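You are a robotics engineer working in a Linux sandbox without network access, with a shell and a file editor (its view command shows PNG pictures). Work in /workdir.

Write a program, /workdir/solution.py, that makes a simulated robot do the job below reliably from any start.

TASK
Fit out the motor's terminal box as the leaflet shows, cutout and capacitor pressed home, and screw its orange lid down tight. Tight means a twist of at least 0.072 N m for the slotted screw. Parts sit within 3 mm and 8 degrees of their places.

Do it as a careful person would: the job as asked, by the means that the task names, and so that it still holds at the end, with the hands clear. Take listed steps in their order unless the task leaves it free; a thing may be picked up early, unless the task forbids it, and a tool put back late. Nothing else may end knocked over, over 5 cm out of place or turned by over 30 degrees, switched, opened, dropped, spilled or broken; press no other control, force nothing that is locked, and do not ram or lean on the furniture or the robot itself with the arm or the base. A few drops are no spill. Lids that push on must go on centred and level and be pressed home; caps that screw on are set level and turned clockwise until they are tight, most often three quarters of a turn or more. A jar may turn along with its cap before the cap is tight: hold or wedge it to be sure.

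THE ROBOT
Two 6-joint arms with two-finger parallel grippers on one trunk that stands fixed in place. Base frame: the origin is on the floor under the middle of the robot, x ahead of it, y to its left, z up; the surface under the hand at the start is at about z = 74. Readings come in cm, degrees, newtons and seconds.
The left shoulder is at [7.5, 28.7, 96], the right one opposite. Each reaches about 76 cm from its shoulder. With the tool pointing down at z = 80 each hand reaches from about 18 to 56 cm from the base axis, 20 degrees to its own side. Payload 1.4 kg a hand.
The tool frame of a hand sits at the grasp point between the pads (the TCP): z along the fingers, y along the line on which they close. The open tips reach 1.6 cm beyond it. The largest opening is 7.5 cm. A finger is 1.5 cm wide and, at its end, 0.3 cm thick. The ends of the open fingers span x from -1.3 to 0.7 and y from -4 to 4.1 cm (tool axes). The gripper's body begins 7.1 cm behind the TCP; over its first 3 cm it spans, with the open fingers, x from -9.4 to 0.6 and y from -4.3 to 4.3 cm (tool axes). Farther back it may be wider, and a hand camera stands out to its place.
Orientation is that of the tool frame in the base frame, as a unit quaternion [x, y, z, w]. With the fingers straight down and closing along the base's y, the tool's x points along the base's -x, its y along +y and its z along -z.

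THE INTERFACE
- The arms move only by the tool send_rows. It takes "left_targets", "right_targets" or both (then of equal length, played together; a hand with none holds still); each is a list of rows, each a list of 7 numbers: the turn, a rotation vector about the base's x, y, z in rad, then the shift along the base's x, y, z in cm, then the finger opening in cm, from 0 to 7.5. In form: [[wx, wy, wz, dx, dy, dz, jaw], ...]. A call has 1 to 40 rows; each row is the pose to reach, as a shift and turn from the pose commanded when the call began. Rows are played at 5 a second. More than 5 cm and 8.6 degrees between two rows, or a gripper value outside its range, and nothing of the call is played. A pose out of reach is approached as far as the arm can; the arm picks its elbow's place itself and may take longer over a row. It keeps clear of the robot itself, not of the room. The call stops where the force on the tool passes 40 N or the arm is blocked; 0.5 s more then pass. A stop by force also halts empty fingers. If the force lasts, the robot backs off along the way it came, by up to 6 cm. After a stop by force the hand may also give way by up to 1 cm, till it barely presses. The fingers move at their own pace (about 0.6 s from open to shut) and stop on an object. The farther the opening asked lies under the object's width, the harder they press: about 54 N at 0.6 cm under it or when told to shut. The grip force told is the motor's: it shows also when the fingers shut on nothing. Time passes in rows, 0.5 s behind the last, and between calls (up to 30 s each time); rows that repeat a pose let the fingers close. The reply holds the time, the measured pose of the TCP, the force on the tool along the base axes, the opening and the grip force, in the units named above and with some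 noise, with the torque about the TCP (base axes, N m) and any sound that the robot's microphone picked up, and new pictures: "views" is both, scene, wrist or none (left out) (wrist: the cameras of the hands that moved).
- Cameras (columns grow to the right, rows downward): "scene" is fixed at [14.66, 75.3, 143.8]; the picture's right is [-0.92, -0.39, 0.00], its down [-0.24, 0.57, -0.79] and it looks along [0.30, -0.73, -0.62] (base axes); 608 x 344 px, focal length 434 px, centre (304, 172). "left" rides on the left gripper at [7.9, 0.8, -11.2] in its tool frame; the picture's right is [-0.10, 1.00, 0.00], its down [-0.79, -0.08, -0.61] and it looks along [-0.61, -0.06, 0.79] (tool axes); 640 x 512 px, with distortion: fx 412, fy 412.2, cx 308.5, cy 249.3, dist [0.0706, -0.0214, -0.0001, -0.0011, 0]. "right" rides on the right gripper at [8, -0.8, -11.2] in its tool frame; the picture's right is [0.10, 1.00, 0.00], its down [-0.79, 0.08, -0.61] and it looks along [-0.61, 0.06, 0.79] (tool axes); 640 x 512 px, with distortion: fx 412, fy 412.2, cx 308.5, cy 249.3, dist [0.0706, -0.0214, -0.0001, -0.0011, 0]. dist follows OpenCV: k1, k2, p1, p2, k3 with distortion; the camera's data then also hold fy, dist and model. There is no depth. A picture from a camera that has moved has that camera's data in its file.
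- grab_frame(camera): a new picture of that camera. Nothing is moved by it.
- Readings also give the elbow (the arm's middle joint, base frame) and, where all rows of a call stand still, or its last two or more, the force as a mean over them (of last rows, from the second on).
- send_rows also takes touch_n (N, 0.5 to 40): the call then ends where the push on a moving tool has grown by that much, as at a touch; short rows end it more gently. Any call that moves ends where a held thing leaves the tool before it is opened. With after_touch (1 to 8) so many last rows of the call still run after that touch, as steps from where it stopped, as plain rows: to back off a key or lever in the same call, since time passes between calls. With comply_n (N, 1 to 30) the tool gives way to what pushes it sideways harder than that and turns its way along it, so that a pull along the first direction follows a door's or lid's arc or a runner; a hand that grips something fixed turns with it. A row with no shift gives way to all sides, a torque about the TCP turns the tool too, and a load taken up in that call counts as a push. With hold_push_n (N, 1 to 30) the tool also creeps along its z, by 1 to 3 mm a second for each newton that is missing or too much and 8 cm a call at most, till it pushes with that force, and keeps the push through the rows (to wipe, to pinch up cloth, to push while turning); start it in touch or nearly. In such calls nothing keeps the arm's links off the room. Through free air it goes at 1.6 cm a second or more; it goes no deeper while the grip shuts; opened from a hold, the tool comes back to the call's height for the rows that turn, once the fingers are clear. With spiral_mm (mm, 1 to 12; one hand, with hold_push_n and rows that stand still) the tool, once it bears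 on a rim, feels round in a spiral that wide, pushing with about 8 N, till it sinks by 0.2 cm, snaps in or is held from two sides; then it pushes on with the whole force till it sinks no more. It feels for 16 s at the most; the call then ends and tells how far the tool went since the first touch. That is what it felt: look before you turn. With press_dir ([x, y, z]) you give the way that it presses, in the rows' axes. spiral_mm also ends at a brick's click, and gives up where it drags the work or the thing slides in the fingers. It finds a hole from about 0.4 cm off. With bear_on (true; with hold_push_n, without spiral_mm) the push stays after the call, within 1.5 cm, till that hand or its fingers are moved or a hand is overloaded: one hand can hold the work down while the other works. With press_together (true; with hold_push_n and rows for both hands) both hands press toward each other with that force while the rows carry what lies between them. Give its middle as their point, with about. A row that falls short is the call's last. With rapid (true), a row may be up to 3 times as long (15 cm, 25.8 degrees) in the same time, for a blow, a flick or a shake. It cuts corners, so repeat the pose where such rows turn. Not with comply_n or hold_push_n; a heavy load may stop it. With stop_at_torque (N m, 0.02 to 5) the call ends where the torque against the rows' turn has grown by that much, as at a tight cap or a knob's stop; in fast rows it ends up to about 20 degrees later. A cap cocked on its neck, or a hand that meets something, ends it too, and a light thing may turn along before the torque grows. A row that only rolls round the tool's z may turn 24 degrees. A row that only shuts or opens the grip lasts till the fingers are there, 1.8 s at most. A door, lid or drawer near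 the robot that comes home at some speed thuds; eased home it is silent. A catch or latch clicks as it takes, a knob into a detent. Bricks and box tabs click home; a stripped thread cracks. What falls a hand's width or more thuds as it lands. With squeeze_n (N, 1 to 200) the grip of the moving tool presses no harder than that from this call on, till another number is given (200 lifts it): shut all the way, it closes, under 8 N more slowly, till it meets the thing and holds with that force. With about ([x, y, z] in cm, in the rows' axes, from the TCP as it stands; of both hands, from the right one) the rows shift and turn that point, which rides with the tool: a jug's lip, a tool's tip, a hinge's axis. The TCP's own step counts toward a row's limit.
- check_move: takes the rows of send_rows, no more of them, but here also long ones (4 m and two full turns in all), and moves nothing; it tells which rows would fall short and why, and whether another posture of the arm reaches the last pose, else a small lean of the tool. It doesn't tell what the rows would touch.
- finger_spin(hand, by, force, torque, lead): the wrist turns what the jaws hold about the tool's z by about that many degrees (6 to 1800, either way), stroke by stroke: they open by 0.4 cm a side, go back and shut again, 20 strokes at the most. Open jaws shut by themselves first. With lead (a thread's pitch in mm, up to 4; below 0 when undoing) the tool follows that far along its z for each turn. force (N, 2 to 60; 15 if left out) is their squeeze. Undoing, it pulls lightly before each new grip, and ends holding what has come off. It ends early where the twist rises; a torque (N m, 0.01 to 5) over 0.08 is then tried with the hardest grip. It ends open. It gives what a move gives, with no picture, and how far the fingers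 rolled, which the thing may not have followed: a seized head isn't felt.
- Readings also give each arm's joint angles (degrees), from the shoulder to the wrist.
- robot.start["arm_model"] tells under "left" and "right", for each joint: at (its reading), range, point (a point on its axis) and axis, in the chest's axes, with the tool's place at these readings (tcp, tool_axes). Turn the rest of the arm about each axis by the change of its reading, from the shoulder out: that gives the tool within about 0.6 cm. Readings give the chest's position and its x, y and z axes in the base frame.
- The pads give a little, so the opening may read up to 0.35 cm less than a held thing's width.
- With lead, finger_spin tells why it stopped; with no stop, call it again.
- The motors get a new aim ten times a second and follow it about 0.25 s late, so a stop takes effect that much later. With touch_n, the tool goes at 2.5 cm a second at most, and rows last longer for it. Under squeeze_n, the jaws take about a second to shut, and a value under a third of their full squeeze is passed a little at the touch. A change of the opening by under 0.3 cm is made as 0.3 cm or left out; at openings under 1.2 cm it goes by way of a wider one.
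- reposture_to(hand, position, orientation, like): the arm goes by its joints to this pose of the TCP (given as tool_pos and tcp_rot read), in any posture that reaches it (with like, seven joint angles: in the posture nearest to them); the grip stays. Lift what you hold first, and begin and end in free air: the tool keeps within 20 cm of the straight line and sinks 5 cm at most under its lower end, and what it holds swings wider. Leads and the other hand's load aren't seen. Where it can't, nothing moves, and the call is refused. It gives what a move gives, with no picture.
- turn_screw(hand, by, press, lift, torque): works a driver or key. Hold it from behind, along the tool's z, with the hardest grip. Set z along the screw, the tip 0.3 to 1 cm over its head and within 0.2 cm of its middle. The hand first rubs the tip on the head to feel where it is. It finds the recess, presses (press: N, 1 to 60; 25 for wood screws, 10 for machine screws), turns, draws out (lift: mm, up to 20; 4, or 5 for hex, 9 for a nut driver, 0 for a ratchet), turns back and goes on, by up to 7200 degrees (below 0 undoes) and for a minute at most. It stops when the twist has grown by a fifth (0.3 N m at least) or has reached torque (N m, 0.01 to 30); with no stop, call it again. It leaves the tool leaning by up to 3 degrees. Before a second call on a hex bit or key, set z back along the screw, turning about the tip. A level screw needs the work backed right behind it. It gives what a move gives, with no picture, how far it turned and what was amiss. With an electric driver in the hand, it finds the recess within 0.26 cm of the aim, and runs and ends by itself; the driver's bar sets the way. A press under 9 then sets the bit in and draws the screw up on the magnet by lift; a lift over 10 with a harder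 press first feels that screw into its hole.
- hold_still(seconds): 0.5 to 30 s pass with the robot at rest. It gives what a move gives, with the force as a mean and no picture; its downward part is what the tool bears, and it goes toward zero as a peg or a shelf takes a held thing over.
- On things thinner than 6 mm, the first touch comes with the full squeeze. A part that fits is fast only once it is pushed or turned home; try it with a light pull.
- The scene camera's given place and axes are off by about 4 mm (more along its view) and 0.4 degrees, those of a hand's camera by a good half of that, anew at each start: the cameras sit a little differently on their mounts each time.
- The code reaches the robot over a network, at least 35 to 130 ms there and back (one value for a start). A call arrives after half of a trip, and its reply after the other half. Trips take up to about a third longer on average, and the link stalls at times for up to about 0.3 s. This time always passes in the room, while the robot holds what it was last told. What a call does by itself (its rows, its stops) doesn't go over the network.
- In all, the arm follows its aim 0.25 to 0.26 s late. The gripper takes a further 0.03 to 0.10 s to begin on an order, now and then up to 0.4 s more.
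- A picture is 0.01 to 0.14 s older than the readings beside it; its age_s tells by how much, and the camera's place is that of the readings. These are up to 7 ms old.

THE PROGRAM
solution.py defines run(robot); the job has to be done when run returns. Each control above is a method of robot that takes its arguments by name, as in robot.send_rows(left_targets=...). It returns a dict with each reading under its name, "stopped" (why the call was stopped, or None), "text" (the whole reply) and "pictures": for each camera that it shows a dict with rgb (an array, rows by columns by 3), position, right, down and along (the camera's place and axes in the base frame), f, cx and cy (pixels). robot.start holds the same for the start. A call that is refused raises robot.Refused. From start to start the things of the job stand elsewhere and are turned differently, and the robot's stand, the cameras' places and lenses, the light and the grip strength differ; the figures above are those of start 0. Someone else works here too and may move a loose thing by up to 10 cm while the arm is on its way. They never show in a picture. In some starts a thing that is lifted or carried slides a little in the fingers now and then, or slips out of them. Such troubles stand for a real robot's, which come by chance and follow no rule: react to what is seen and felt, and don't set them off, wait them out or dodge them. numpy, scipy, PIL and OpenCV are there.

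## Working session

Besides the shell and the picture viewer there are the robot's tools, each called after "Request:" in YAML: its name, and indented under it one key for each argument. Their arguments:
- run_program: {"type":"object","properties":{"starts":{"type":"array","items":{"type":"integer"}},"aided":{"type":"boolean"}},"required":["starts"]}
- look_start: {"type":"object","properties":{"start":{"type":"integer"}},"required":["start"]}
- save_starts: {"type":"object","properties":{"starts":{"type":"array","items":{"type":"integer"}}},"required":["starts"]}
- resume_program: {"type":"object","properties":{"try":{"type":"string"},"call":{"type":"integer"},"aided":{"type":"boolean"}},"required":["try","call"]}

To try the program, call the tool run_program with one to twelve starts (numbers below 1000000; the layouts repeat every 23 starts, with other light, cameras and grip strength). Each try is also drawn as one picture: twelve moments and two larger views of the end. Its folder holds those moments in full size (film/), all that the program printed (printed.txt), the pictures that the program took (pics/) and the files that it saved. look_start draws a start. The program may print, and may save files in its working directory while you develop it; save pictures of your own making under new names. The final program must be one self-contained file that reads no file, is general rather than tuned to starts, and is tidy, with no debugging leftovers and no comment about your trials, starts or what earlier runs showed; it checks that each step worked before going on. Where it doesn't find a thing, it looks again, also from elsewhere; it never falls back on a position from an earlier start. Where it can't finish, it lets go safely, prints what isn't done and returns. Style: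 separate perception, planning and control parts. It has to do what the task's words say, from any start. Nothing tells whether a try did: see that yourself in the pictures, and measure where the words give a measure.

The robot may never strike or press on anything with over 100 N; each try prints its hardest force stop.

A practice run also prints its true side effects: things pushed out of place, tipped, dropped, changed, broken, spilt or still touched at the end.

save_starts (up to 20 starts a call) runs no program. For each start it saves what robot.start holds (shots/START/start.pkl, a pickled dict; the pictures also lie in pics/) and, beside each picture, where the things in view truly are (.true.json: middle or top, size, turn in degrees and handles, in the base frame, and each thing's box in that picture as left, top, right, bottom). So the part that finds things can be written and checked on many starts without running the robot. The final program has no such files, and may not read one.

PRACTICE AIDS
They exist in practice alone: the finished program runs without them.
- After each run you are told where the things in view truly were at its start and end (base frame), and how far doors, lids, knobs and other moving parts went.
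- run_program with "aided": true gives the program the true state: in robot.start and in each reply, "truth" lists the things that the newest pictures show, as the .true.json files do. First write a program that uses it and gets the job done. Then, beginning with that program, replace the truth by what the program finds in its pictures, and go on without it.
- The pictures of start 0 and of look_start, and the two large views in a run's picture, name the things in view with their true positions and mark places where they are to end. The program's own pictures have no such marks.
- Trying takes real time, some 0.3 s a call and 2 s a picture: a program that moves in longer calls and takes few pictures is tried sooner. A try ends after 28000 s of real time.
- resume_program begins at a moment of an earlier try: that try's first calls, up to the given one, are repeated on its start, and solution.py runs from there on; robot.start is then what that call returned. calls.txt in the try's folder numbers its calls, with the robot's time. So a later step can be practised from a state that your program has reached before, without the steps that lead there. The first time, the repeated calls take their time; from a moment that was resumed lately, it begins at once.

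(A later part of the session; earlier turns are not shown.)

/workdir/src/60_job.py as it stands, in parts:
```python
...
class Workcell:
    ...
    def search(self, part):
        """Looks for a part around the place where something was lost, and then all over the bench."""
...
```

```bash
cd /workdir; cut -c1-200 runs/064_start30/log.txt | sed -n '/^\[338/,/^\[362/p' | tail -12;  cut -c1-200 runs/064_start30/log.txt | sed -n '/^\[489/,/^\[565/p' | tail -32; cat dev/tracer.py | cut -c1-260
```

```text
[338 t=635] PLAN screw [30.77 -7.85] rest 0 score 1.00 left final lean -34 cost 8.9  true ([31.3, -8.3, 74.3], 80, -114.0)
 again [-0.24 -0.42  0.14 -1.07]
  tips [1.08 0.22 0.54]
  tips [-0.   -0.04  1.29]
picked screw left w0.92 lean -34/45 cost 8.9 [ 0.03 -0.    1.37] [-0.07  0.02  1.48] 0.75
  grip change [-0.  0. -0.] [-0.11  0.02  0.11] goal
  351 aim 0 off [-0.05 -0.21  2.8 ] site 0.86 part 0.85 [-0.08  1.48] (-4.2, -5.5, 2.6, 1, -65.0)
  353 aim 0 off [-0.05 -0.12  2.37] site 0.93 part 0.95 [-0.07  1.48] (-4.2, -5.5, 2.2, 1, -65.0)
  355 aim 0 off [-0.03 -0.26  2.07] site 0.88 part 0.89 [-0.07  1.48] (-4.2, -5.6, 2.0, 2, -65.0)
  357 aim 0 off [-0.06 -0.01  0.97] site 0.92 part 1.00 [-0.07  1.49] (-4.2, -5.4, 0.9, 2, -65.0)
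  [359 t=678.6] heard: thud, thud
[362 t=681] seated None []
  505 aim [-0.05 -0.06  0.4 ] off [0.02 0.24 2.36] site 0.67 part 0.83 [-0.13  1.36] (4.4, -5.7, 1.7, 2, -25.0)
  507 aim [-0.05 -0.06  0.4 ] off [-0.01 -0.3   2.22] site 0.67 part 0.96 [-0.38  1.76] (4.3, -6.3, 1.5, 2, -25.0)
  509 aim [-0.05 -0.06  0.4 ] off [0.07 0.1  1.6 ] site 0.65 part 0.65 [-0.13  1.36] (4.4, -6.0, 0.9, 2, -25.0)
  511 aim [-0.02 -0.03  0.12] off [-0.03 -0.03  1.61] site 0.70 part 0.78 [-0.13  1.36] (4.3, -6.1, 0.9, 2, -25.0)
  513 aim [-0.03 -0.05  0.14] off [-0.01  0.17  1.61] site 0.67 part 0.65 [-0.13  1.36] (4.3, -6.2, 0.9, 2, -25.0)
  515 aim [-0.03 -0.05  0.15] off [-0.01 -0.07  1.63] site 0.66 part 0.70 [-0.13  1.36] (4.3, -6.2, 0.9, 3, -25.0)
  517 aim [-0.05 -0.02  0.15] off [-0.05  0.16  1.61] site 0.64 part 0.83 [-0.13  1.36] (4.2, -6.2, 0.9, 2, -25.0)
  519 aim [-0.06 -0.02  0.15] off [-0.1  -0.09  1.6 ] site 0.70 part 0.70 [-0.13  1.36] (4.2, -6.2, 0.9, 2, -25.0)
  521 aim [-0.02  0.    0.15] off [-0.09  0.02  1.63] site 0.66 part 1.00 [-0.4   1.74] (4.3, -6.3, 0.9, 2, -25.0)
  523 aim [ 0.02 -0.02  0.15] off [ 0.04 -0.19  1.6 ] site 0.73 part 0.93 [-0.41  1.73] (4.4, -6.3, 0.9, 2, -25.0)
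  525 aim [ 0.02 -0.01  0.15] off [-0.02 -0.05  1.57] site 0.66 part 0.74 [-0.13  1.36] (4.3, -6.1, 0.9, 2, -25.0)
  527 aim [ 0.03 -0.01  0.15] off [-0.01  0.22  1.62] site 0.68 part 0.74 [-0.13  1.36] (4.4, -6.1, 0.9, 2, -25.0)
  529 aim [ 0.03 -0.01  0.15] off [ 0.11 -0.06  1.61] site 0.72 part 0.70 [-0.13  1.36] (4.4, -6.2, 0.9, 2, -25.0)
  531 aim [0.01 0.01 0.15] off [-0.05  0.16  1.62] site 0.61 part 1.00 [-0.41  1.73] (4.3, -6.3, 0.9, 2, -25.0)
  533 aim [0.01 0.01 0.15] off [-0.04 -0.13  1.61] site 0.71 part 0.83 [-0.14  1.36] (4.3, -6.3, 0.9, 2, -25.0)
  535 aim [0.01 0.01 0.15] off [-0.02 -0.1   1.63] site 0.68 part 0.74 [-0.13  1.36] (4.3, -6.2, 0.9, 2, -25.0)
  537 aim [0.01 0.02 0.15] off [0.02 0.16 1.62] site 0.64 part 0.70 [-0.13  1.36] (4.4, -6.2, 0.9, 2, -25.0)
  539 aim [0.02 0.02 0.15] off [-0.01 -0.14  1.63] site 0.71 part 1.00 [-0.41  1.74] (4.3, -6.3, 0.9, 2, -25.0)
  541 aim [0.02 0.02 0.15] off [0.02 0.14 1.62] site 0.66 part 1.00 [-0.41  1.73] (4.4, -6.2, 0.9, 2, -25.0)
  543 aim [0.02 0.01 0.16] off [-0.03 -0.07  1.62] site 0.68 part 1.00 [-0.4   1.74] (4.3, -6.2, 0.9, 2, -25.0)
  545 aim [0.02 0.02 0.16] off [ 0.06 -0.07  1.61] site 0.67 part 1.00 [-0.41  1.74] (4.4, -6.2, 0.9, 2, -25.0)
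  547 aim [-0.01  0.03  0.16] off [-0.02  0.11  1.61] site 0.65 part 1.00 [-0.4   1.74] (4.3, -6.2, 0.9, 2, -25.0)
  549 aim [0.01 0.02 0.16] off [ 0.05 -0.1   1.62] site 0.71 part 1.00 [-0.41  1.73] (4.4, -6.3, 0.9, 2, -25.0)
  551 aim [-0.01  0.02  0.16] off [0.01 0.2  1.62] site 0.65 part 1.00 [-0.4   1.74] (4.3, -6.2, 0.9, 2, -25.0)
  553 aim [-0.01  0.02  0.16] off [-0.05 -0.05  1.63] site 0.70 part 0.65 [-0.13  1.36] (4.3, -6.2, 0.9, 2, -25.0)
  555 aim [0.02 0.02 0.16] off [-0.03  0.1   1.58] site 0.63 part 0.74 [-0.13  1.36] (4.3, -6.3, 0.9, 2, -25.0)
  557 aim [0.02 0.01 0.16] off [ 0.06 -0.14  1.62] site 0.71 part 0.93 [-0.41  1.73] (4.4, -6.3, 0.9, 2, -25.0)
  559 aim [0.03 0.01 0.16] off [-0.03  0.05  1.61] site 0.67 part 1.00 [-0.4   1.74] (4.3, -6.3, 0.9, 2, -25.0)
  561 aim [-0.13 -0.03  0.16] off [-0.15 -0.13  1.63] site 0.72 part 1.00 [-0.4   1.74] (4.2, -6.3, 0.9, 2, -25.0)
  563 aim [-0.12 -0.02  0.16] off [-0.17  0.23  1.64] site 0.65 part 0.91 [-0.14  1.35] (4.2, -6.2, 0.9, 2, -25.0)
  565 aim [-0.12 -0.02  0.16] off [-0.15 -0.17  1.59] site 0.71 part 1.00 [-0.41  1.74] (4.2, -6.3, 0.9, 2, -25.0)
[565 t=1094] TROUBLE the screw does not go in
from harness import *
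import traceback
def tw(P): t=twist(P); return np.r_[np.degrees(t[:3]),t[3:]]
def lean(P): return int(np.degrees(np.arccos(-P[2,2]))*(1 if P[2,0]>0 else -1))
KEY={BLOCK:'block',CUTOUT:'cutout',CAPACITOR:'capac',GROMMET:'grommet',LID:'lid',SCREW:'slotted'}
S=type('S',(),{})(); S.pics=True; S.verbose=True
def truth(part):
    m=[t for t in S.c.truth if 'motor' in t['name']][0]; B=frame(rz(m['yaw']+90),[*m['centre'][:2],88.6])@shift(0,.9,0)
    return [(*apply(inverse(B),[t['centre']])[0].round(1).tolist(),t['tilt'],wrap(t['yaw']-m['yaw'])) for t in S.spy.true(KEY[part]) if t['centre'][2]>80]
def after(owner,name,fn):
    f=getattr(owner,name)
    def g(*a,**k):
        r=f(*a,**k); fn(r,*a,**k); return r
    setattr(owner,name,g)
def keep(r,h): S.view=r
after(Hand,'look',keep)
def on_sight(r,A):
    v=S.view; f=fit_held(v,A.load.part,A.load.grip,A.site.screens())
    if S.verbose: print(f'  {S.spy.n} aim',getattr(S,'aim',0),'off',A.offset(),f'site {A.site.fit.share:.2f} part {f.share:.2f}',(inverse(v.tool)@f.pose)[[0,2],3],*truth(A.load.part)[-1:])
    if S.pics: save_overlay(f'{S.spy.n}_{KEY[A.load.part]}',v,[(A.site.shape,A.site.pose),(A.load.part.shape,v.tool@A.load.grip)],(v.tool@A.load.grip)[:3,3],200,2)
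after(Approach,'sight',on_sight)
after(Doubt,'aim',lambda r,*a:setattr(S,'aim',r))
after(Hand,'bear',lambda r,h,p,pt,n,rows=2:S.verbose and rows==2 and print(f'  bear {n}',(h.pose-p)[:3,3],h.force))
def on_again(r,v,t):
    print(' again',None if r is None else tw(inverse(t.pose)@r)[2:])
    if S.pics: save_overlay(f'{S.spy.n}_pre',v,[(t.part.shape,t.pose if r is None else r)],t.pose[:3,3],200,2)
after(lib,'find_again',on_again)
def on_pick(r,c,t,mv):
    print(f'picked {t.part.name} {mv.hand} w{mv.width} lean {lean(t.pose@mv.tool)}/{lean(mv.target.pose@mv.tool)} cost {mv.cost:.1f}',inverse(mv.tool)[:3,3],c.load.grip[:3,3],c.load.hand.opening)
    if S.pics: save_overlay(f'{S.spy.n}_held',S.view,[(t.part.shape,S.view.tool@c.load.grip)],(S.view.tool@c.load.grip)[:3,3],200,2)
after(Fitter,'pick',on_pick)
def revive(robot):
    if robot.start['time']<1: spy=Spy(robot); c=Job(spy); c.done=0
    else: spy,c=resume(robot,matching(robot)); c.__dict__.setdefault('done',1)
    c.holes=Job(spy).holes
    for k,v in Job(spy).__dict__.items(): c.__dict__.setdefault(k,v)
    S.spy,S.c=spy,c
    return spy,c
def truth(part):
    m=[t for t in [*getattr(S.c,'truth',[]),*S.spy.all.values()] if 'motor' in t['name']][-1]; B=frame(rz(m['yaw']+90),[*m['centre'][:2],88.6])@shift(0,.9,0)
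    return [(*apply(inverse(B),[t['centre']])[0].round(1).tolist(),t['tilt'],wrap(t['yaw']-m['yaw'])) for t in S.spy.true(KEY[part]) if t['centre'][2]>80]
_truth=truth
def truth(part):
    try: return _truth(part)
    except IndexError: return []
```

```bash
cd /workdir; ls runs/064_start30 | tr '\n' ' ' | cut -c1-1500; ls runs/064_start30/pics | wc -l; cat src/25_parts.py
```

```text
100_seated.jpg 1030_head.jpg 1030_trouble.jpg 1036_trouble.jpg 1040_trouble.jpg 104_pre.jpg 1052_trouble.jpg 1058_trouble.jpg 1061_trouble.jpg 110_held.jpg 113_cutout.jpg 115_cutout.jpg 117_cutout.jpg 119_cutout.jpg 131_seated.jpg 150_pre.jpg 156_held.jpg 169_pre.jpg 175_held.jpg 178_capac.jpg 180_capac.jpg 182_capac.jpg 184_capac.jpg 189_seated.jpg 210_pre.jpg 218_held.jpg 229_pre.jpg 235_held.jpg 238_grommet.jpg 240_grommet.jpg 242_grommet.jpg 244_grommet.jpg 253_seated.jpg 261_pre.jpg 268_held.jpg 285_pre.jpg 291_held.jpg 297_lid.jpg 300_lid.jpg 312_side.jpg 314_side.jpg 320_pre.jpg 322_tips.jpg 324_tips.jpg 328_held.jpg 340_pre.jpg 342_tips.jpg 344_tips.jpg 348_held.jpg 351_slotted.jpg 353_slotted.jpg 355_slotted.jpg 357_slotted.jpg 362_seated.jpg 364_seated.jpg 366_seated.jpg 368_seated.jpg 370_seated.jpg 370_trouble.jpg 380_pre.jpg 382_tips.jpg 384_tips.jpg 388_held.jpg 403_pre.jpg 405_tips.jpg 407_tips.jpg 409_tips.jpg 413_held.jpg 416_slotted.jpg 418_slotted.jpg 420_slotted.jpg 422_slotted.jpg 424_slotted.jpg 429_seated.jpg 436_pre.jpg 438_tips.jpg 440_tips.jpg 444_held.jpg 460_pre.jpg 462_tips.jpg 464_tips.jpg 468_held.jpg 471_slotted.jpg 473_slotted.jpg 475_slotted.jpg 477_slotted.jpg 479_slotted.jpg 481_slotted.jpg 486_seated.jpg 492_pre.jpg 494_tips.jpg 496_tips.jpg 500_held.jpg 503_slotted.jpg 505_slotted.jpg 507_slotted.jpg 509_slotted.jpg 511_slotted.jpg 513_slotted.jpg 515_slotted.jpg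 517_slotted.jpg 519_slotted.jpg 521_slotted.jpg 523_slotted.jpg 525_slotted.
594


# ======================================================================================
# The parts: how they rest, how they are held and where they belong in the box's frame.
# ======================================================================================

FLAT_RESTS = [np.eye(3), ry(90), rx(90), rx(180)]


class Part:
    """A hold is (closing axis, width, points of the part that may lie between the pads); a mark is
    (point, normal, colour); areas bound the part's size in a picture, in square cm."""

    def __init__(self, name, shape, areas, marks, rests, holds, pads, seat, turns=(0, 180), feet=0.0):
        self.name, self.shape, self.areas, self.marks, self.holds, self.pads = name, shape, areas, marks, holds, pads
        self.rests = [frame(r, (0, 0, TABLE_Z + feet - (shape.points @ r[2]).min())) for r in rests]
        self.seats = [frame(rz(turn), seat) for turn in turns]
        self.low, self.high = shape.points.min(0), shape.points.max(0)
        self.radius = np.linalg.norm(self.high - self.low) / 2

    def resting(self, rest, place, yaw):
        return frame(rz(yaw), (place[0], place[1], 0)) @ self.rests[rest]

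    def yaw_range(self, rest):
        """After how many degrees about the vertical the resting part looks the same."""
        return 180 if len(self.seats) > 1 and abs(self.rests[rest][2, 2]) > 0.9 else 360


def face_marks(half, top, others, places):
    """Marks on the six faces of a brick; those along its y have several."""
    marks = [(side * half[1] * Y, side * Y, others) for side in (-1, 1)]
    for normal, colour in ((Z, top), (-Z, others), (X, others), (-X, others)):
        marks += [(normal * half + y * Y, normal, colour) for y in places]
    return marks


def cutout_marks():
    pins = [((0, y, -1.08) + 0.17 * normal, normal, "brass") for y in (-0.5, 0.5) for normal in (X, -X, Y, -Y, -Z)]
    return face_marks((0.8, 1.0, 0.65), "white", "black", (-0.4, 0, 0.4)) + pins


def capacitor_marks():
    marks = [(1.5 * ry(turn) @ Z + y * Y, ry(turn) @ Z, "white") for turn in (-60, 0, 60) for y in (-2, 2)]
    for side, colour in ((-1, "black"), (1, "white")):
        marks += [((x, 2.9 * side, z), side * Y, colour) for x in (-0.15, 0.15) for z in (-0.6, -0.3, 0)]
    return marks


SMALL_PADS = [(-0.15, 0.75), (0.0, 1.05), (0.1, 1.3)]
BLOCK = Part("terminal block", block_shape(), (3, 14), face_marks((0.8, 1.9, 0.75), "brass", "white", (-1.5, 0, 1.5)),
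             FLAT_RESTS, [(Y, 3.8, [(0, 0, 0)]), (X, 1.6, [(0, 0, 0)]), (Z, 1.5, [(0, 0, 0)])],
             SMALL_PADS, PEGS + (0, 0, 0.75))
CUTOUT = Part("thermal cutout", cutout_shape(), (1.6, 8), cutout_marks(),
              FLAT_RESTS + [ry(37)], [(Y, 2.0, [0.1 * Z, -0.2 * Z]), (X, 1.6, [0.1 * Z, -0.2 * Z])],
              SMALL_PADS, SOCKET + (0, 0, 0.65))
CAPACITOR = Part("capacitor", capacitor_shape(), (7, 30), capacitor_marks(),
                 [np.eye(3)], [(ry(roll) @ X, 2.9, [0 * Y, -0.4 * Y, 0.4 * Y]) for roll in (0, -12, 12, -24, 24, -36, 36)],
                 [(-0.25, 0.85), (-0.2, 1.05)], CLIPS + (0, 0.24, 1.48), turns=(0,), feet=-0.08)
GROMMET = Part("grommet", grommet_shape(), (1.6, 8), face_marks((0.71, 0.7, 0.94), "black", "black", (-0.3, 0, 0.3)),
               FLAT_RESTS, [(Y, 1.4, [(0, 0, 0.1)]), (X, 2.1, [(0, 0, 0.1)])],
               SMALL_PADS, (0, BOX_WALL / 2 - BOX_Y, -0.96))
LID = Part("lid", lid_shape(), (35, 260), [],
           [np.eye(3)], [(X, 2 * HOOD_X, [(0, y, 1.9) for y in (0, -1.5, 1.5)])],
           [(-0.3, 0.5), (0.0, 1.0)], (0, 0, 0), feet=LID_LIP)
SCREW = Part("screw", screw_shape(), (0.25, 2.2), [],
             [ry(79.5)], [(Y, 2 * HEAD_RADIUS, [HEAD_HEIGHT / 2 * Z]), (ry(10.5) @ Z, 1.8, [-0.56 * Z])],
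             [(-0.1, 1.25), (0.15, 1.25)], (0, 0, 0), turns=range(0, 360, 10))
FITTINGS = (BLOCK, CUTOUT, CAPACITOR, GROMMET)
PARTS = FITTINGS + (LID, SCREW)
CLOSED_BOX = Shape(LID.shape.solids + WALLS.solids, [LID.shape.edges, rectangle(0, 0, 0.0, 5.215, 6.415, 0.3)], 0.3)


class Seating:
    """How a part goes in. By heights above its seat: where a miss is stopped, below which it is surely in, down
    to where a trial is commanded, from where it is lowered, and down to where the fingers have room. Then the
    push that it gets while held (N), whether it has to snap home, and how exactly it has to be set along the
    box's y, where nothing guides it."""

    def __init__(self, ledges, inside, trial, above, release=0.0, push=3.0, snaps=False, slack=np.inf):
        self.ledges, self.inside, self.trial, self.above, self.release = ledges, inside, trial, above, release
        self.push, self.snaps, self.slack = push, snaps, slack


SEATINGS = {
    BLOCK: Seating((1.1,), 0.5, 0.45, 3.2, push=6),
    CUTOUT: Seating((0.6,), 0.33, -0.05, 3.1, push=18, snaps=True),
    CAPACITOR: Seating((1.6,), 1.2, 0.75, 3.0, release=0.8, push=0, snaps=True, slack=0.1),
    GROMMET: Seating((1.9, 1.6), 1.25, 0.95, 3.0, push=9),
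    LID: Seating((LID_LIP,), 0.2, -0.3, 3.0, slack=0.06),
    SCREW: Seating((SHANK_LENGTH, SHANK_LENGTH - LID_PLATE), 0.98, 0.6, 3.0, release=0.9, push=0),
}
LID_PLAY, SCREW_STANDS, SCREW_SEATED, THREAD_PITCH = 0.12, 0.56, 0.05, 0.08
SCREW_TURN = 360 * (SCREW_STANDS - SCREW_SEATED) / THREAD_PITCH
```

```bash
cd /workdir; python tools/sheet.py tmp/a.jpg 4 1.0 runs/064_start30/{357,505,511,523}_slotted.jpg runs/064_start30/{362,366}_seated.jpg runs/064_start30/{1036,1052}_trouble.jpg; cat tools/sheet.py | head -20
```

```text
import sys, cv2, numpy as np
def sheet(files, out, cols=3, scale=1.0, labels=None):
    ims=[]
    for i,f in enumerate(files):
        im=cv2.imread(f) if isinstance(f,str) else f.copy()
        im=cv2.resize(im,None,fx=scale,fy=scale,interpolation=cv2.INTER_AREA if scale<1 else cv2.INTER_CUBIC)
        lab=labels[i] if labels else (f[-32:] if isinstance(f,str) else str(i))
        cv2.putText(im,str(lab),(4,14),0,0.45,(0,0,0),3); cv2.putText(im,str(lab),(4,14),0,0.45,(0,255,255),1)
        ims.append(im)
    h=max(i.shape[0] for i in ims); w=max(i.shape[1] for i in ims)
    rows=(len(ims)+cols-1)//cols
    S=np.zeros((rows*h,cols*w,3),np.uint8)
    for k,im in enumerate(ims):
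        r,c=divmod(k,cols); S[r*h:r*h+im.shape[0],c*w:c*w+im.shape[1]]=im
    cv2.imwrite(out,S)
if __name__=='__main__':
    sheet(sys.argv[4:],sys.argv[1],int(sys.argv[2]),float(sys.argv[3]))
```

View /workdir/tmp/a.jpg

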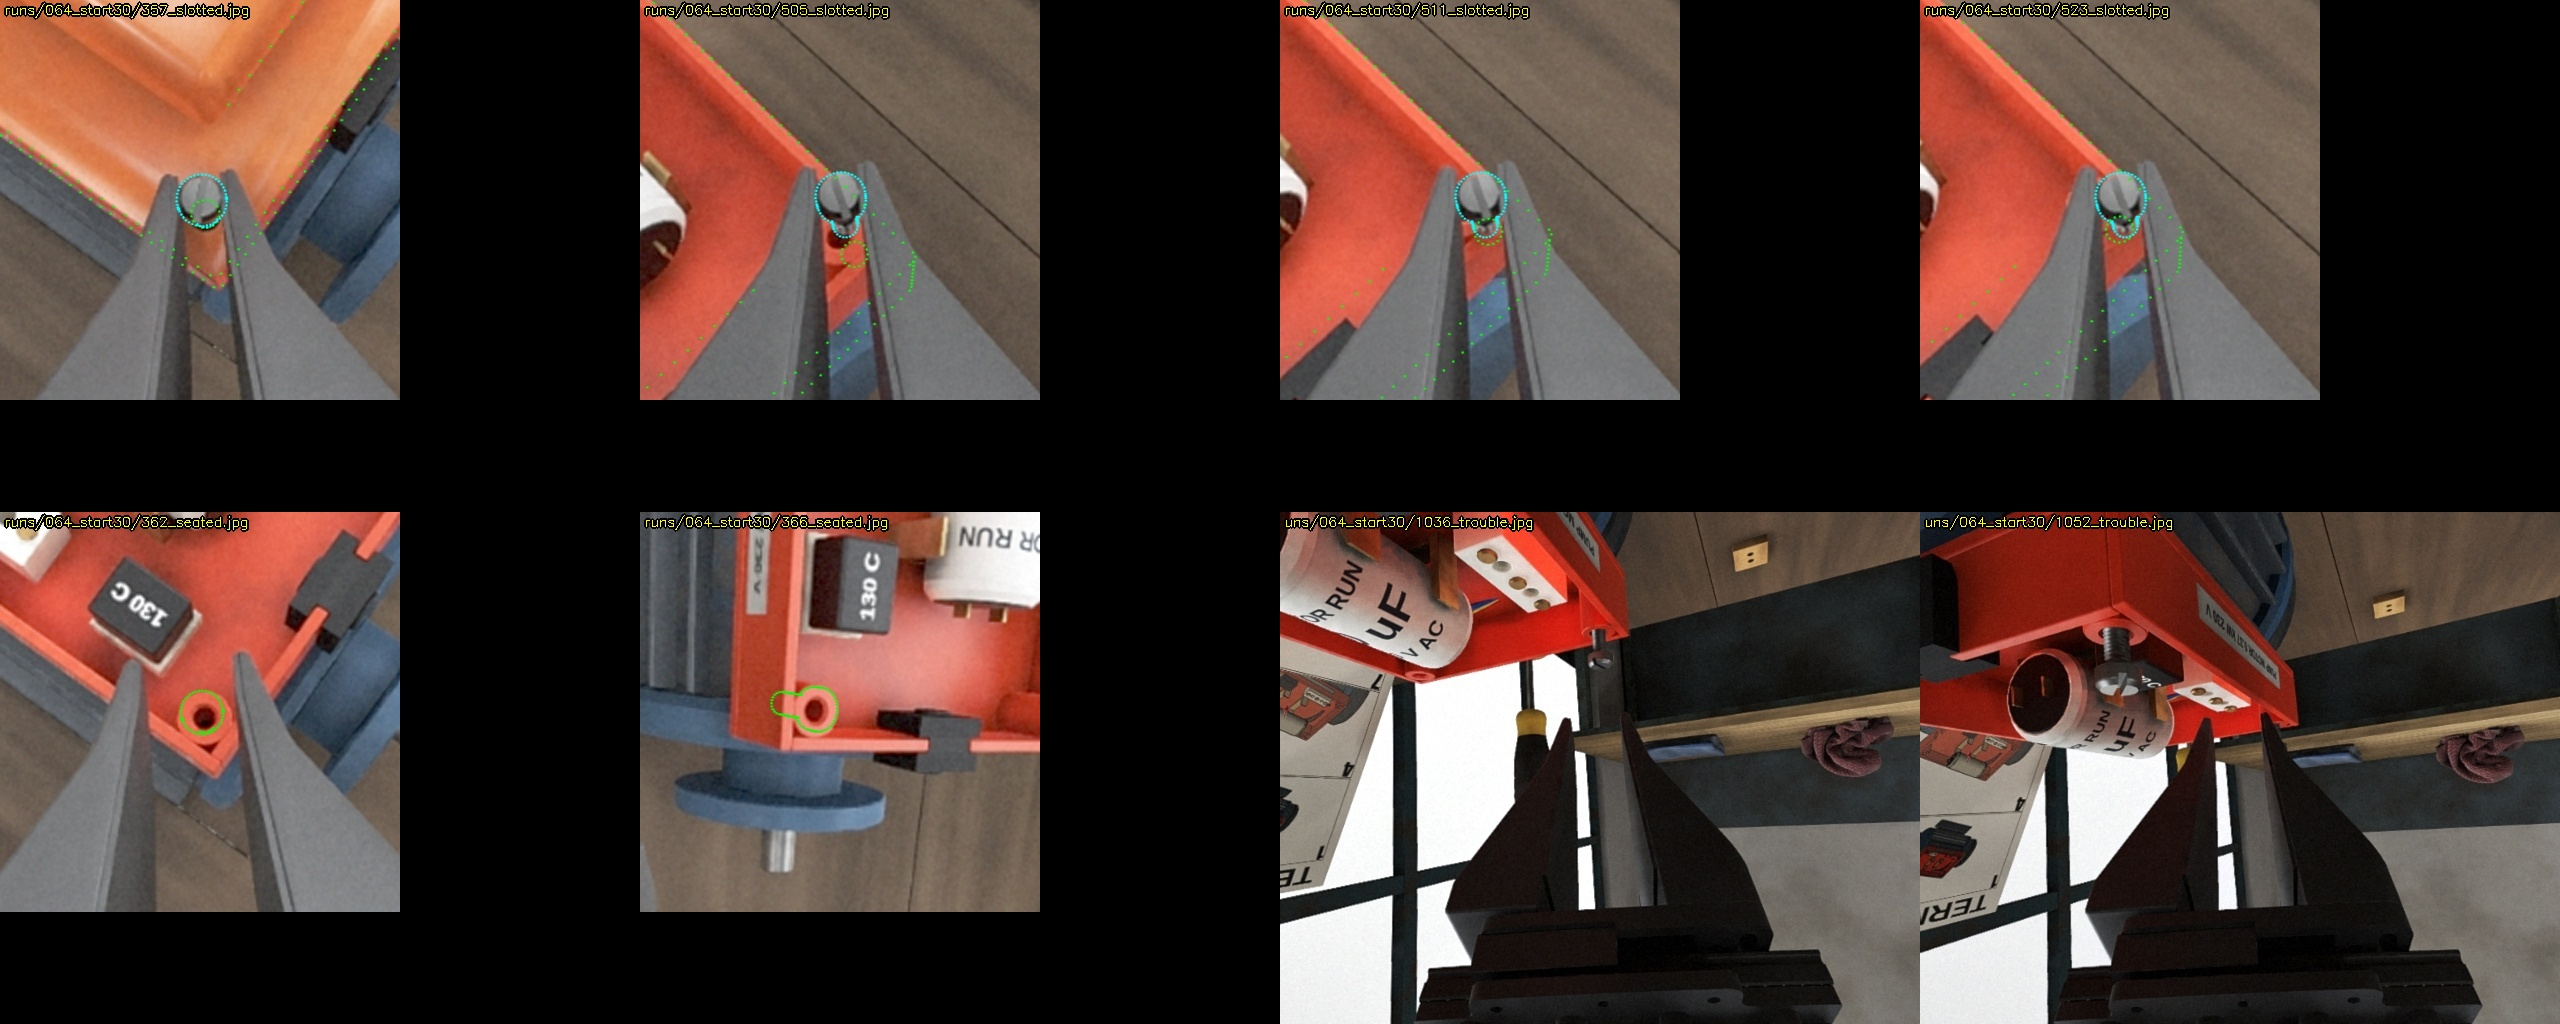

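```bash
cd /workdir/dev; python calls.py 064_start30 355 363 | cut -c1-330; grep -n "lid" ../runs/064_start30/log.txt | sed -n '1,40p' | cut -c1-160 | tail -12; cat calls.py
```

```text
355 look left
356 send left t676 14 last [ 0.   -0.    0.   -0.    0.22 -1.32  0.  ] pos [44.91, 13.25, 92.14] F [-1.4, -0.6, 2.1] o 0.75 q [44, 26, 104, 39, 134, -99]  
357 look left
358 send left t677 1 last [-0.01 -0.   -0.   -0.03 -0.22  0.41  0.  ] pos [44.89, 13.18, 92.17] F [1.2, -1.0, -0.8] o 0.75 q [44, 26, 104, 39, 134, -99]  
359 send left t679 1 last [0.   0.   0.   0.   0.   0.   1.62] pos [44.88, 13.22, 92.17] F [0.0, -0.8, -0.5] o 1.65 q [44, 26, 104, 39, 134, -99]  {'squeeze_n': 200}
360 send left t680 3 last [ 0.   -0.   -0.   -0.04 -0.03  2.13  1.62] pos [44.82, 13.25, 93.93] F [0.8, 1.0, -0.1] o 1.65 q [44, 25, 102, 43, 134, -99]  
361 send left t681 2 last [0.   0.   0.   0.   0.   0.   1.62] pos [44.82, 13.25, 93.92] F [-0.7, -0.1, 0.1] o 1.65 q [44, 25, 102, 43, 134, -99]  
362 look left
363 send left t683 6 last [-0.23  0.3   0.04 -1.14 -1.51  0.95  7.5 ] pos [43.65, 11.61, 95.22] F [0.4, 1.0, -0.7] o 7.47 q [41, 25, 87, 63, 113, -97]  
2:[72 t=161] stock [('screw', [39.0, 12.0]), ('ommet', [50.0, 33.0]), ('citor', [38.0, 18.0]), ('screw', [31.0, 2.0]), ('block', [31.0, 15.0]), ('utout', [32.0,
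90:[253 t=454] ===== put the lid on
91:[256 t=461] PLAN lid [ 62.59 -10.43] rest 0 score 0.95 right stop [32.57 20.01] lean -35 cost 11.8  true ([62.8, -10.1, 75.7], 0, 179.0)
93:picked lid right w5.72 lean -35/-35 cost 11.8 [ 0.79 -0.    2.06] [1.   0.   2.26] 5.65
96:[279 t=507] PLAN lid [32.33 19.99] rest 0 score 1.00 left final lean 5 cost 4.1  true ([32.5, 19.6, 75.7], 0, -149.0)
98:picked lid left w5.72 lean 5/5 cost 4.1 [-0.47 -0.    2.39] [-0.28 -0.01  2.49] 5.65
100:  lid off [-5.54 -0.16  2.77]
102:  lid off [-4.15 -0.16  2.93]
104:  lid off [-0.1   0.02 -0.04]
106:[312 t=569] lid_on_box None [(0.0, 0.0, 1.3, 0, 0.0)]
107:[314 t=574] lid_on_box [-0.13 -0.73 -0.24 -0.02  0.09  0.07] [(0.0, 0.0, 1.3, 0, 0.0)]
from harness import *
import sys
run=sys.argv[1]; a,b=int(sys.argv[2]),int(sys.argv[3])
for n,k,kw,q,tag in spylog(run):
    if a<=n<=b:
        h=next((x for x in HANDS if x+'_targets' in kw),kw.get('hand',kw.get('camera')))
        if k=='grab_frame': print(n,'look',h); continue
        rows=np.array(kw.get(h+'_targets',[[0]*7]))
        print(n,k[:4],h,f"t{q['time']:.0f}",len(rows),'last',rows[-1],'pos',q[h+'_tool_pos'],'F',q[h+'_force'],'o',q[h+'_opening'],'q',np.round(np.array(q[h+'_joint angles'])[[0,1,3,4,5,6]]).astype(int).tolist(),(q['stopped'] or '')[:30],{a:b for a,b in kw.items() if 'targets' not in a and a not in('hand','like','position','orientation')} or '')
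```

View /workdir/runs/064_start30/film.png

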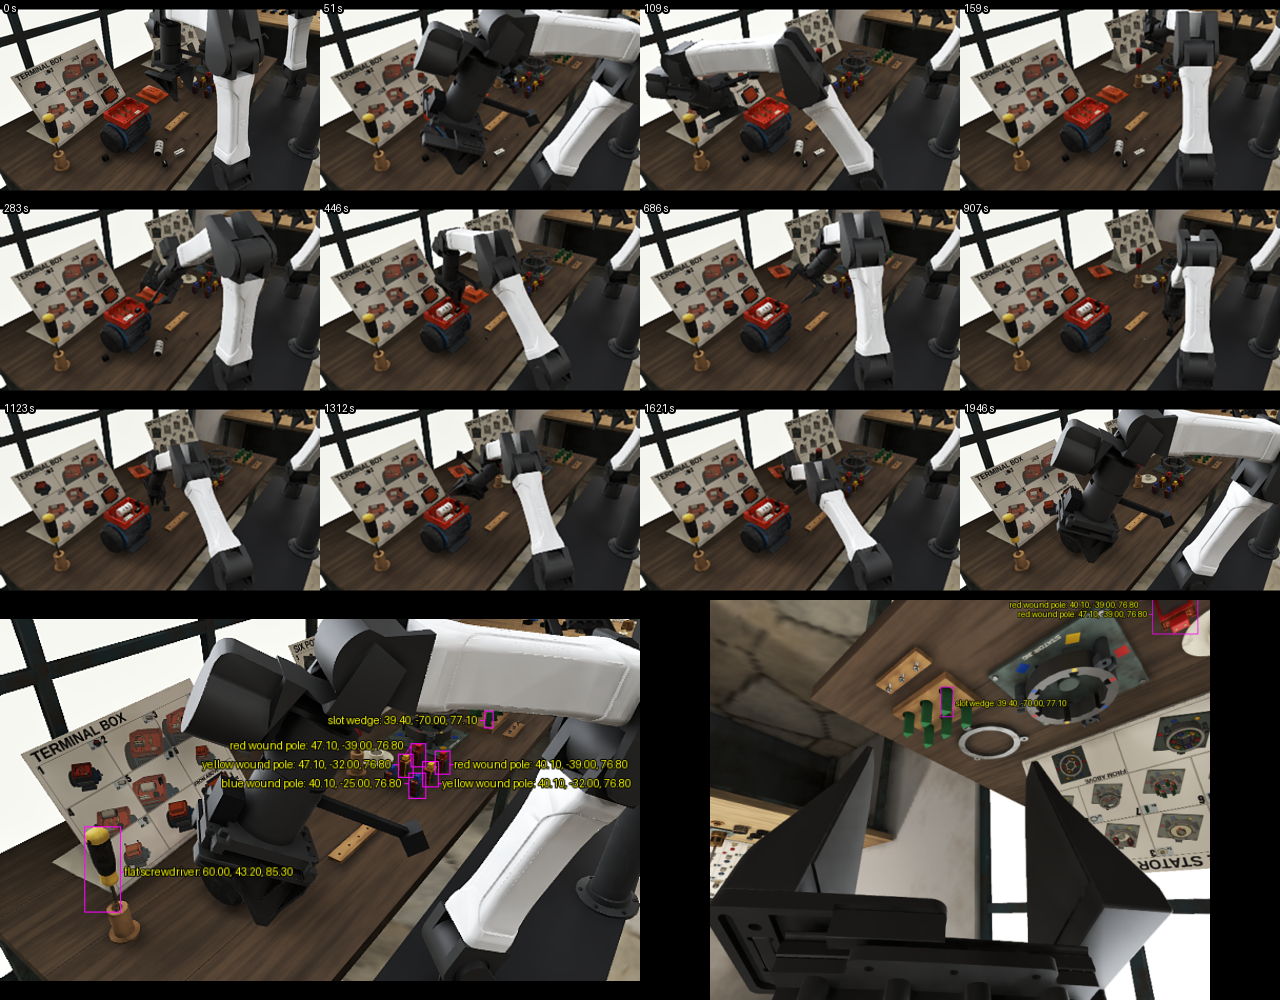

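```bash
cd /workdir; grep -n "SHANK_LENGTH\|LID_PLATE" src/20_shapes.py | head; python - <<'E'
import glob,re
rows=[]
for f in sorted(glob.glob('runs/06[34]_*/log.txt')):
    L=open(f).read().split('set screw 1')
    if len(L)<2: continue
    L=L[1].split('tighten')[0].splitlines()
    seq=[]
    for l in L:
        if ' aim ' in l: seq.append(l)
        elif seq and ('seated' in l or 'TROUBLE' in l):
            out=[]
            for s in seq[2:]:
                m=re.search(r'off \[([^\]]*)\].*\((\S+), (\S+), (\S+), (\S+), ',s)
                if m: out.append(f"{float(m.group(1).split()[2]):.2f}/{m.group(4)}")
            m=re.search(r'off \[([^\]]*)\].*part (\S+) \[([^\]]*)\] ?(.*)',seq[-1])
            if f[5:8]=='064' : print(f[5:16],len(seq),' '.join(out[-5:]),'|',m.group(1),'|',m.group(3),m.group(4)[:22],'OK' if 'seated [' in l else 'BAD')
            seq=[]
E
```

```text
173:LID_PLATE, LID_TOP, LID_LIP, HOOD_X, HOOD_Y = 0.4, 3.06, 0.4, 2.86, 4.575
178:    edges = [circle(x, y, LID_PLATE, 0.283, 16) for x, y, _ in HOLES]
179:    edges += [line((-2.4, y, LID_PLATE), (2.4, y, LID_PLATE)) for y in (-HOOD_Y, HOOD_Y)]
180:    return Shape([cuboid(-5.215, 5.215, -6.415, 6.415, 0, LID_PLATE), hood], edges, 0.3)
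183:HEAD_RADIUS, HEAD_HEIGHT, SHANK_RADIUS, SHANK_LENGTH = 0.46, 0.33, 0.25, 1.46
188:    shank = rod(2, (0, 0, 0), (-SHANK_LENGTH, 0.19), (0.07 - SHANK_LENGTH, SHANK_RADIUS), (0, SHANK_RADIUS))
064_start24 5 2.12/1.5 1.88/1.3 1.28/0.8 | -0.02 -0.23  1.28 | -0.23  1.72 (-4.3, -5.5, 0.8, 3, 2 OK
064_start24 4 2.30/2.3 0.95/0.9 | 0.01 0.07 0.95 | -0.33  1.53 (-4.3, 5.6, 0.9, 2, -1 OK
064_start24 11 1.70/0.9 2.06/1.3 2.07/1.3 1.60/0.9 0.78/0.4 | -0.17 -0.32  0.78 | -0.14  1.46 (4.3, -5.5, 0.4, 0, 15 OK
064_start24 9 1.86/1.9 2.27/2.3 1.23/1.3 1.21/1.3 0.77/0.8 |  0.03 -0.06  0.77 | -0.28  1.75 (4.3, 5.6, 0.8, 2, 45. OK
064_start30 4 2.07/2.0 0.97/0.9 | -0.06 -0.01  0.97 | -0.07  1.49 (-4.2, -5.4, 0.9, 2, - BAD
064_start30 5 2.16/1.2 1.89/0.9 1.30/0.4 | -0.17 -0.16  1.3  | -0.07  1.33 (-4.3, -5.5, 0.4, 0, - OK
064_start30 6 2.15/0.4 1.68/0.4 1.97/0.4 0.96/0.8 | 0.06 0.04 0.96 | -0.32  1.77 (-4.1, 5.5, 0.8, 3, -1 OK
064_start30 32 1.62/0.9 1.61/0.9 1.63/0.9 1.64/0.9 1.59/0.9 | -0.15 -0.17  1.59 | -0.41  1.74 (4.2, -6.3, 0.9, 2, -2 BAD
064_start30 43 1.35/0.9 1.36/0.9 1.31/0.9 1.31/0.9 1.29/0.9 | -0.05  0.23  1.29 | -0.41  1.74 (4.2, -6.0, 0.9, 0, -2 BAD
064_start30 12 1.08/0.4 1.06/0.4 1.09/0.4 1.14/0.4 1.17/0.4 | -0.11  0.04  1.17 | 0.09 1.33 (4.3, -5.6, 0.4, 0, -2 BAD
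064_start37 5 1.96/1.5 1.83/1.3 1.18/0.7 | -0.19 -0.19  1.18 | -0.09  1.25 (-4.3, -5.5, 0.7, 3, 2 OK
064_start37 12 2.62/0.4 2.59/0.4 2.60/0.4 2.58/0.4 1.29/0.4 | -0.07  0.06  1.29 | -0.05  1.31 (-4.2, -5.4, 0.4, 0, 1 BAD
064_start37 7 2.01/2.0 1.47/1.7 0.89/0.9 1.96/2.1 2.04/2.3 | 0.25 0.18 2.04 | -0.6   0.84 (4.6, -4.6, 2.3, 2, 13 BAD
064_start37 6 2.05/1.9 1.55/1.7 0.88/0.9 2.20/2.2 |  0.18 -0.61  2.2  | -0.7   0.78 (4.6, -5.2, 2.2, 3, -1 BAD
064_start37 5 2.07/1.8 2.08/1.8 0.88/0.5 | -0.09 -0.21  0.88 | -0.35  0.98 (4.2, -5.6, 0.5, 0, 74 OK
064_start37 2  |  0.2  -0.03  2.52 | -0.82  0.78 (3.9, 6.2, 2.2, 1, 55. BAD
064_start37 4 2.21/1.7 2.12/1.7 |  1.01 -0.41  2.12 | 0.12 1.5  (4.7, 5.0, 1.7, 1, -66 BAD
064_start37 6 1.97/0.4 1.69/0.4 1.70/0.4 1.06/0.4 | -0.12 -0.15  1.06 | -0.33  1.87 (4.2, -5.6, 0.4, 0, 74 OK
064_start38 5 2.18/1.9 1.06/0.9 0.50/0.4 | -0.12 -0.18  0.5  | -0.01  1.27 (-4.3, -5.5, 0.4, 0, - OK
064_start38 6 1.83/1.8 1.30/1.2 1.33/1.3 0.65/0.5 | -0.    0.11  0.65 | -0.15  1.42 (4.3, -5.4, 0.5, 3, 16 OK
064_start38 5 2.21/1.9 1.01/0.8 0.53/0.4 | -0.14 -0.19  0.53 | -0.22  1.64 (-4.3, 5.5, 0.4, 0, -7 OK
064_start38 6 2.67/2.3 2.03/1.7 1.63/1.3 0.79/0.5 | -0.06  0.42  0.79 | 0.01 1.3  (4.3, 5.5, 0.5, 1, -97 OK
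064_start40 4 1.93/1.8 0.59/0.6 | -0.06  0.01  0.59 | -0.1   1.27 (-4.3, -5.5, 0.6, 1, 2 OK
064_start40 5 2.18/1.7 1.77/1.3 1.03/0.6 | -0.08 -0.2   1.03 | -0.23  1.67 (-4.3, 5.5, 0.6, 0, -7 OK
064_start40 4 2.05/0.4 1.07/0.4 |  0.06 -0.03  1.07 | -0.39  1.62 (-4.3, 5.5, 0.4, 0, -7 BAD
064_start40 9 2.36/0.4 2.42/0.4 2.45/0.4 2.44/0.4 1.91/0.4 | -0.4  -0.46  1.91 | -0.16  1.45 (-4.2, -5.5, 0.4, 0, 3 OK
064_start41 6 2.02/1.9 2.11/1.9 2.09/1.9 0.94/0.8 | -0.   -0.01  0.94 | -0.12  1.41 (-4.2, -5.5, 0.8, 2, - OK
064_start41 5 2.15/2.1 2.17/2.1 0.78/0.8 | -0.05  0.04  0.78 | -0.2   1.42 (-4.2, 5.5, 0.8, 2, -1 OK
064_start41 4 1.90/2.0 0.82/0.9 | 0.02 0.05 0.82 | -0.52  1.77 (4.3, -5.5, 0.9, 0, -2 OK
064_start41 4 2.27/1.8 0.39/0.4 | -0.06  0.1   0.39 | -0.28  1.73 (4.3, 5.5, 0.4, 0, -13 OK
064_start43 5 1.78/1.6 1.56/1.3 0.88/0.6 | -0.12  0.01  0.88 | -0.04  1.35 (-4.3, -5.5, 0.6, 3, - OK
064_start43 5 2.28/2.0 1.18/0.8 0.77/0.4 | -0.02  0.22  0.77 | -0.49  1.66 (-4.3, 5.5, 0.4, 0, -1 OK
064_start43 5 1.77/1.3 1.74/1.3 1.19/0.8 | -0.01 -0.23  1.19 | -0.41  1.16 (4.3, -5.4, 0.8, 1, 11 OK
064_start43 5 2.28/2.2 1.41/1.3 0.90/0.7 | -0.03  0.04  0.9  | -0.28  1.66 (4.2, 5.5, 0.7, 0, -17 OK
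064_start44 5 2.05/1.9 2.04/1.9 0.70/0.6 | -0.05  0.08  0.7  | -0.24  1.44 (-4.3, -5.4, 0.6, 1, 9 OK
064_start44 5 1.62/1.2 1.71/1.3 1.15/0.7 | -0.1  -0.1   1.15 | -0.32  1.78 (4.2, -5.6, 0.7, 0, 2. OK
064_start44 11 1.38/0.8 1.93/0.4 1.99/0.4 1.47/0.9 0.50/0.4 | 0.09 0.03 0.5  | -0.23  1.69 (-4.3, 5.5, 0.4, 0, 16 OK
064_start44 4 1.71/0.4 0.53/0.4 | 0.04 0.11 0.53 | -0.24  1.67 (-4.3, 5.5, 0.4, 0, 16 OK
064_start48 7 2.06/2.0 1.63/1.0 1.67/1.6 2.17/2.0 0.86/0.9 |  0.27 -0.03  0.86 | -0.2  1.7 (-4.5, -5.5, 0.9, 2, - OK
064_start48 6 1.98/1.9 1.48/1.3 1.07/0.8 0.09/0.4 |  0.1  -0.09  0.09 | -0.4   2.16 (-4.3, 5.5, 0.4, 0, 17 OK
064_start48 4 2.05/0.4 0.85/0.4 |  0.1  -0.01  0.85 | -0.1   1.47 (-4.3, 5.5, 0.4, 0, 17 OK
064_start48 5 2.29/0.4 1.08/0.4 0.78/0.4 | -0.02  0.12  0.78 | -0.17  1.73 (-4.3, 5.5, 0.4, 0, 17 OK
```

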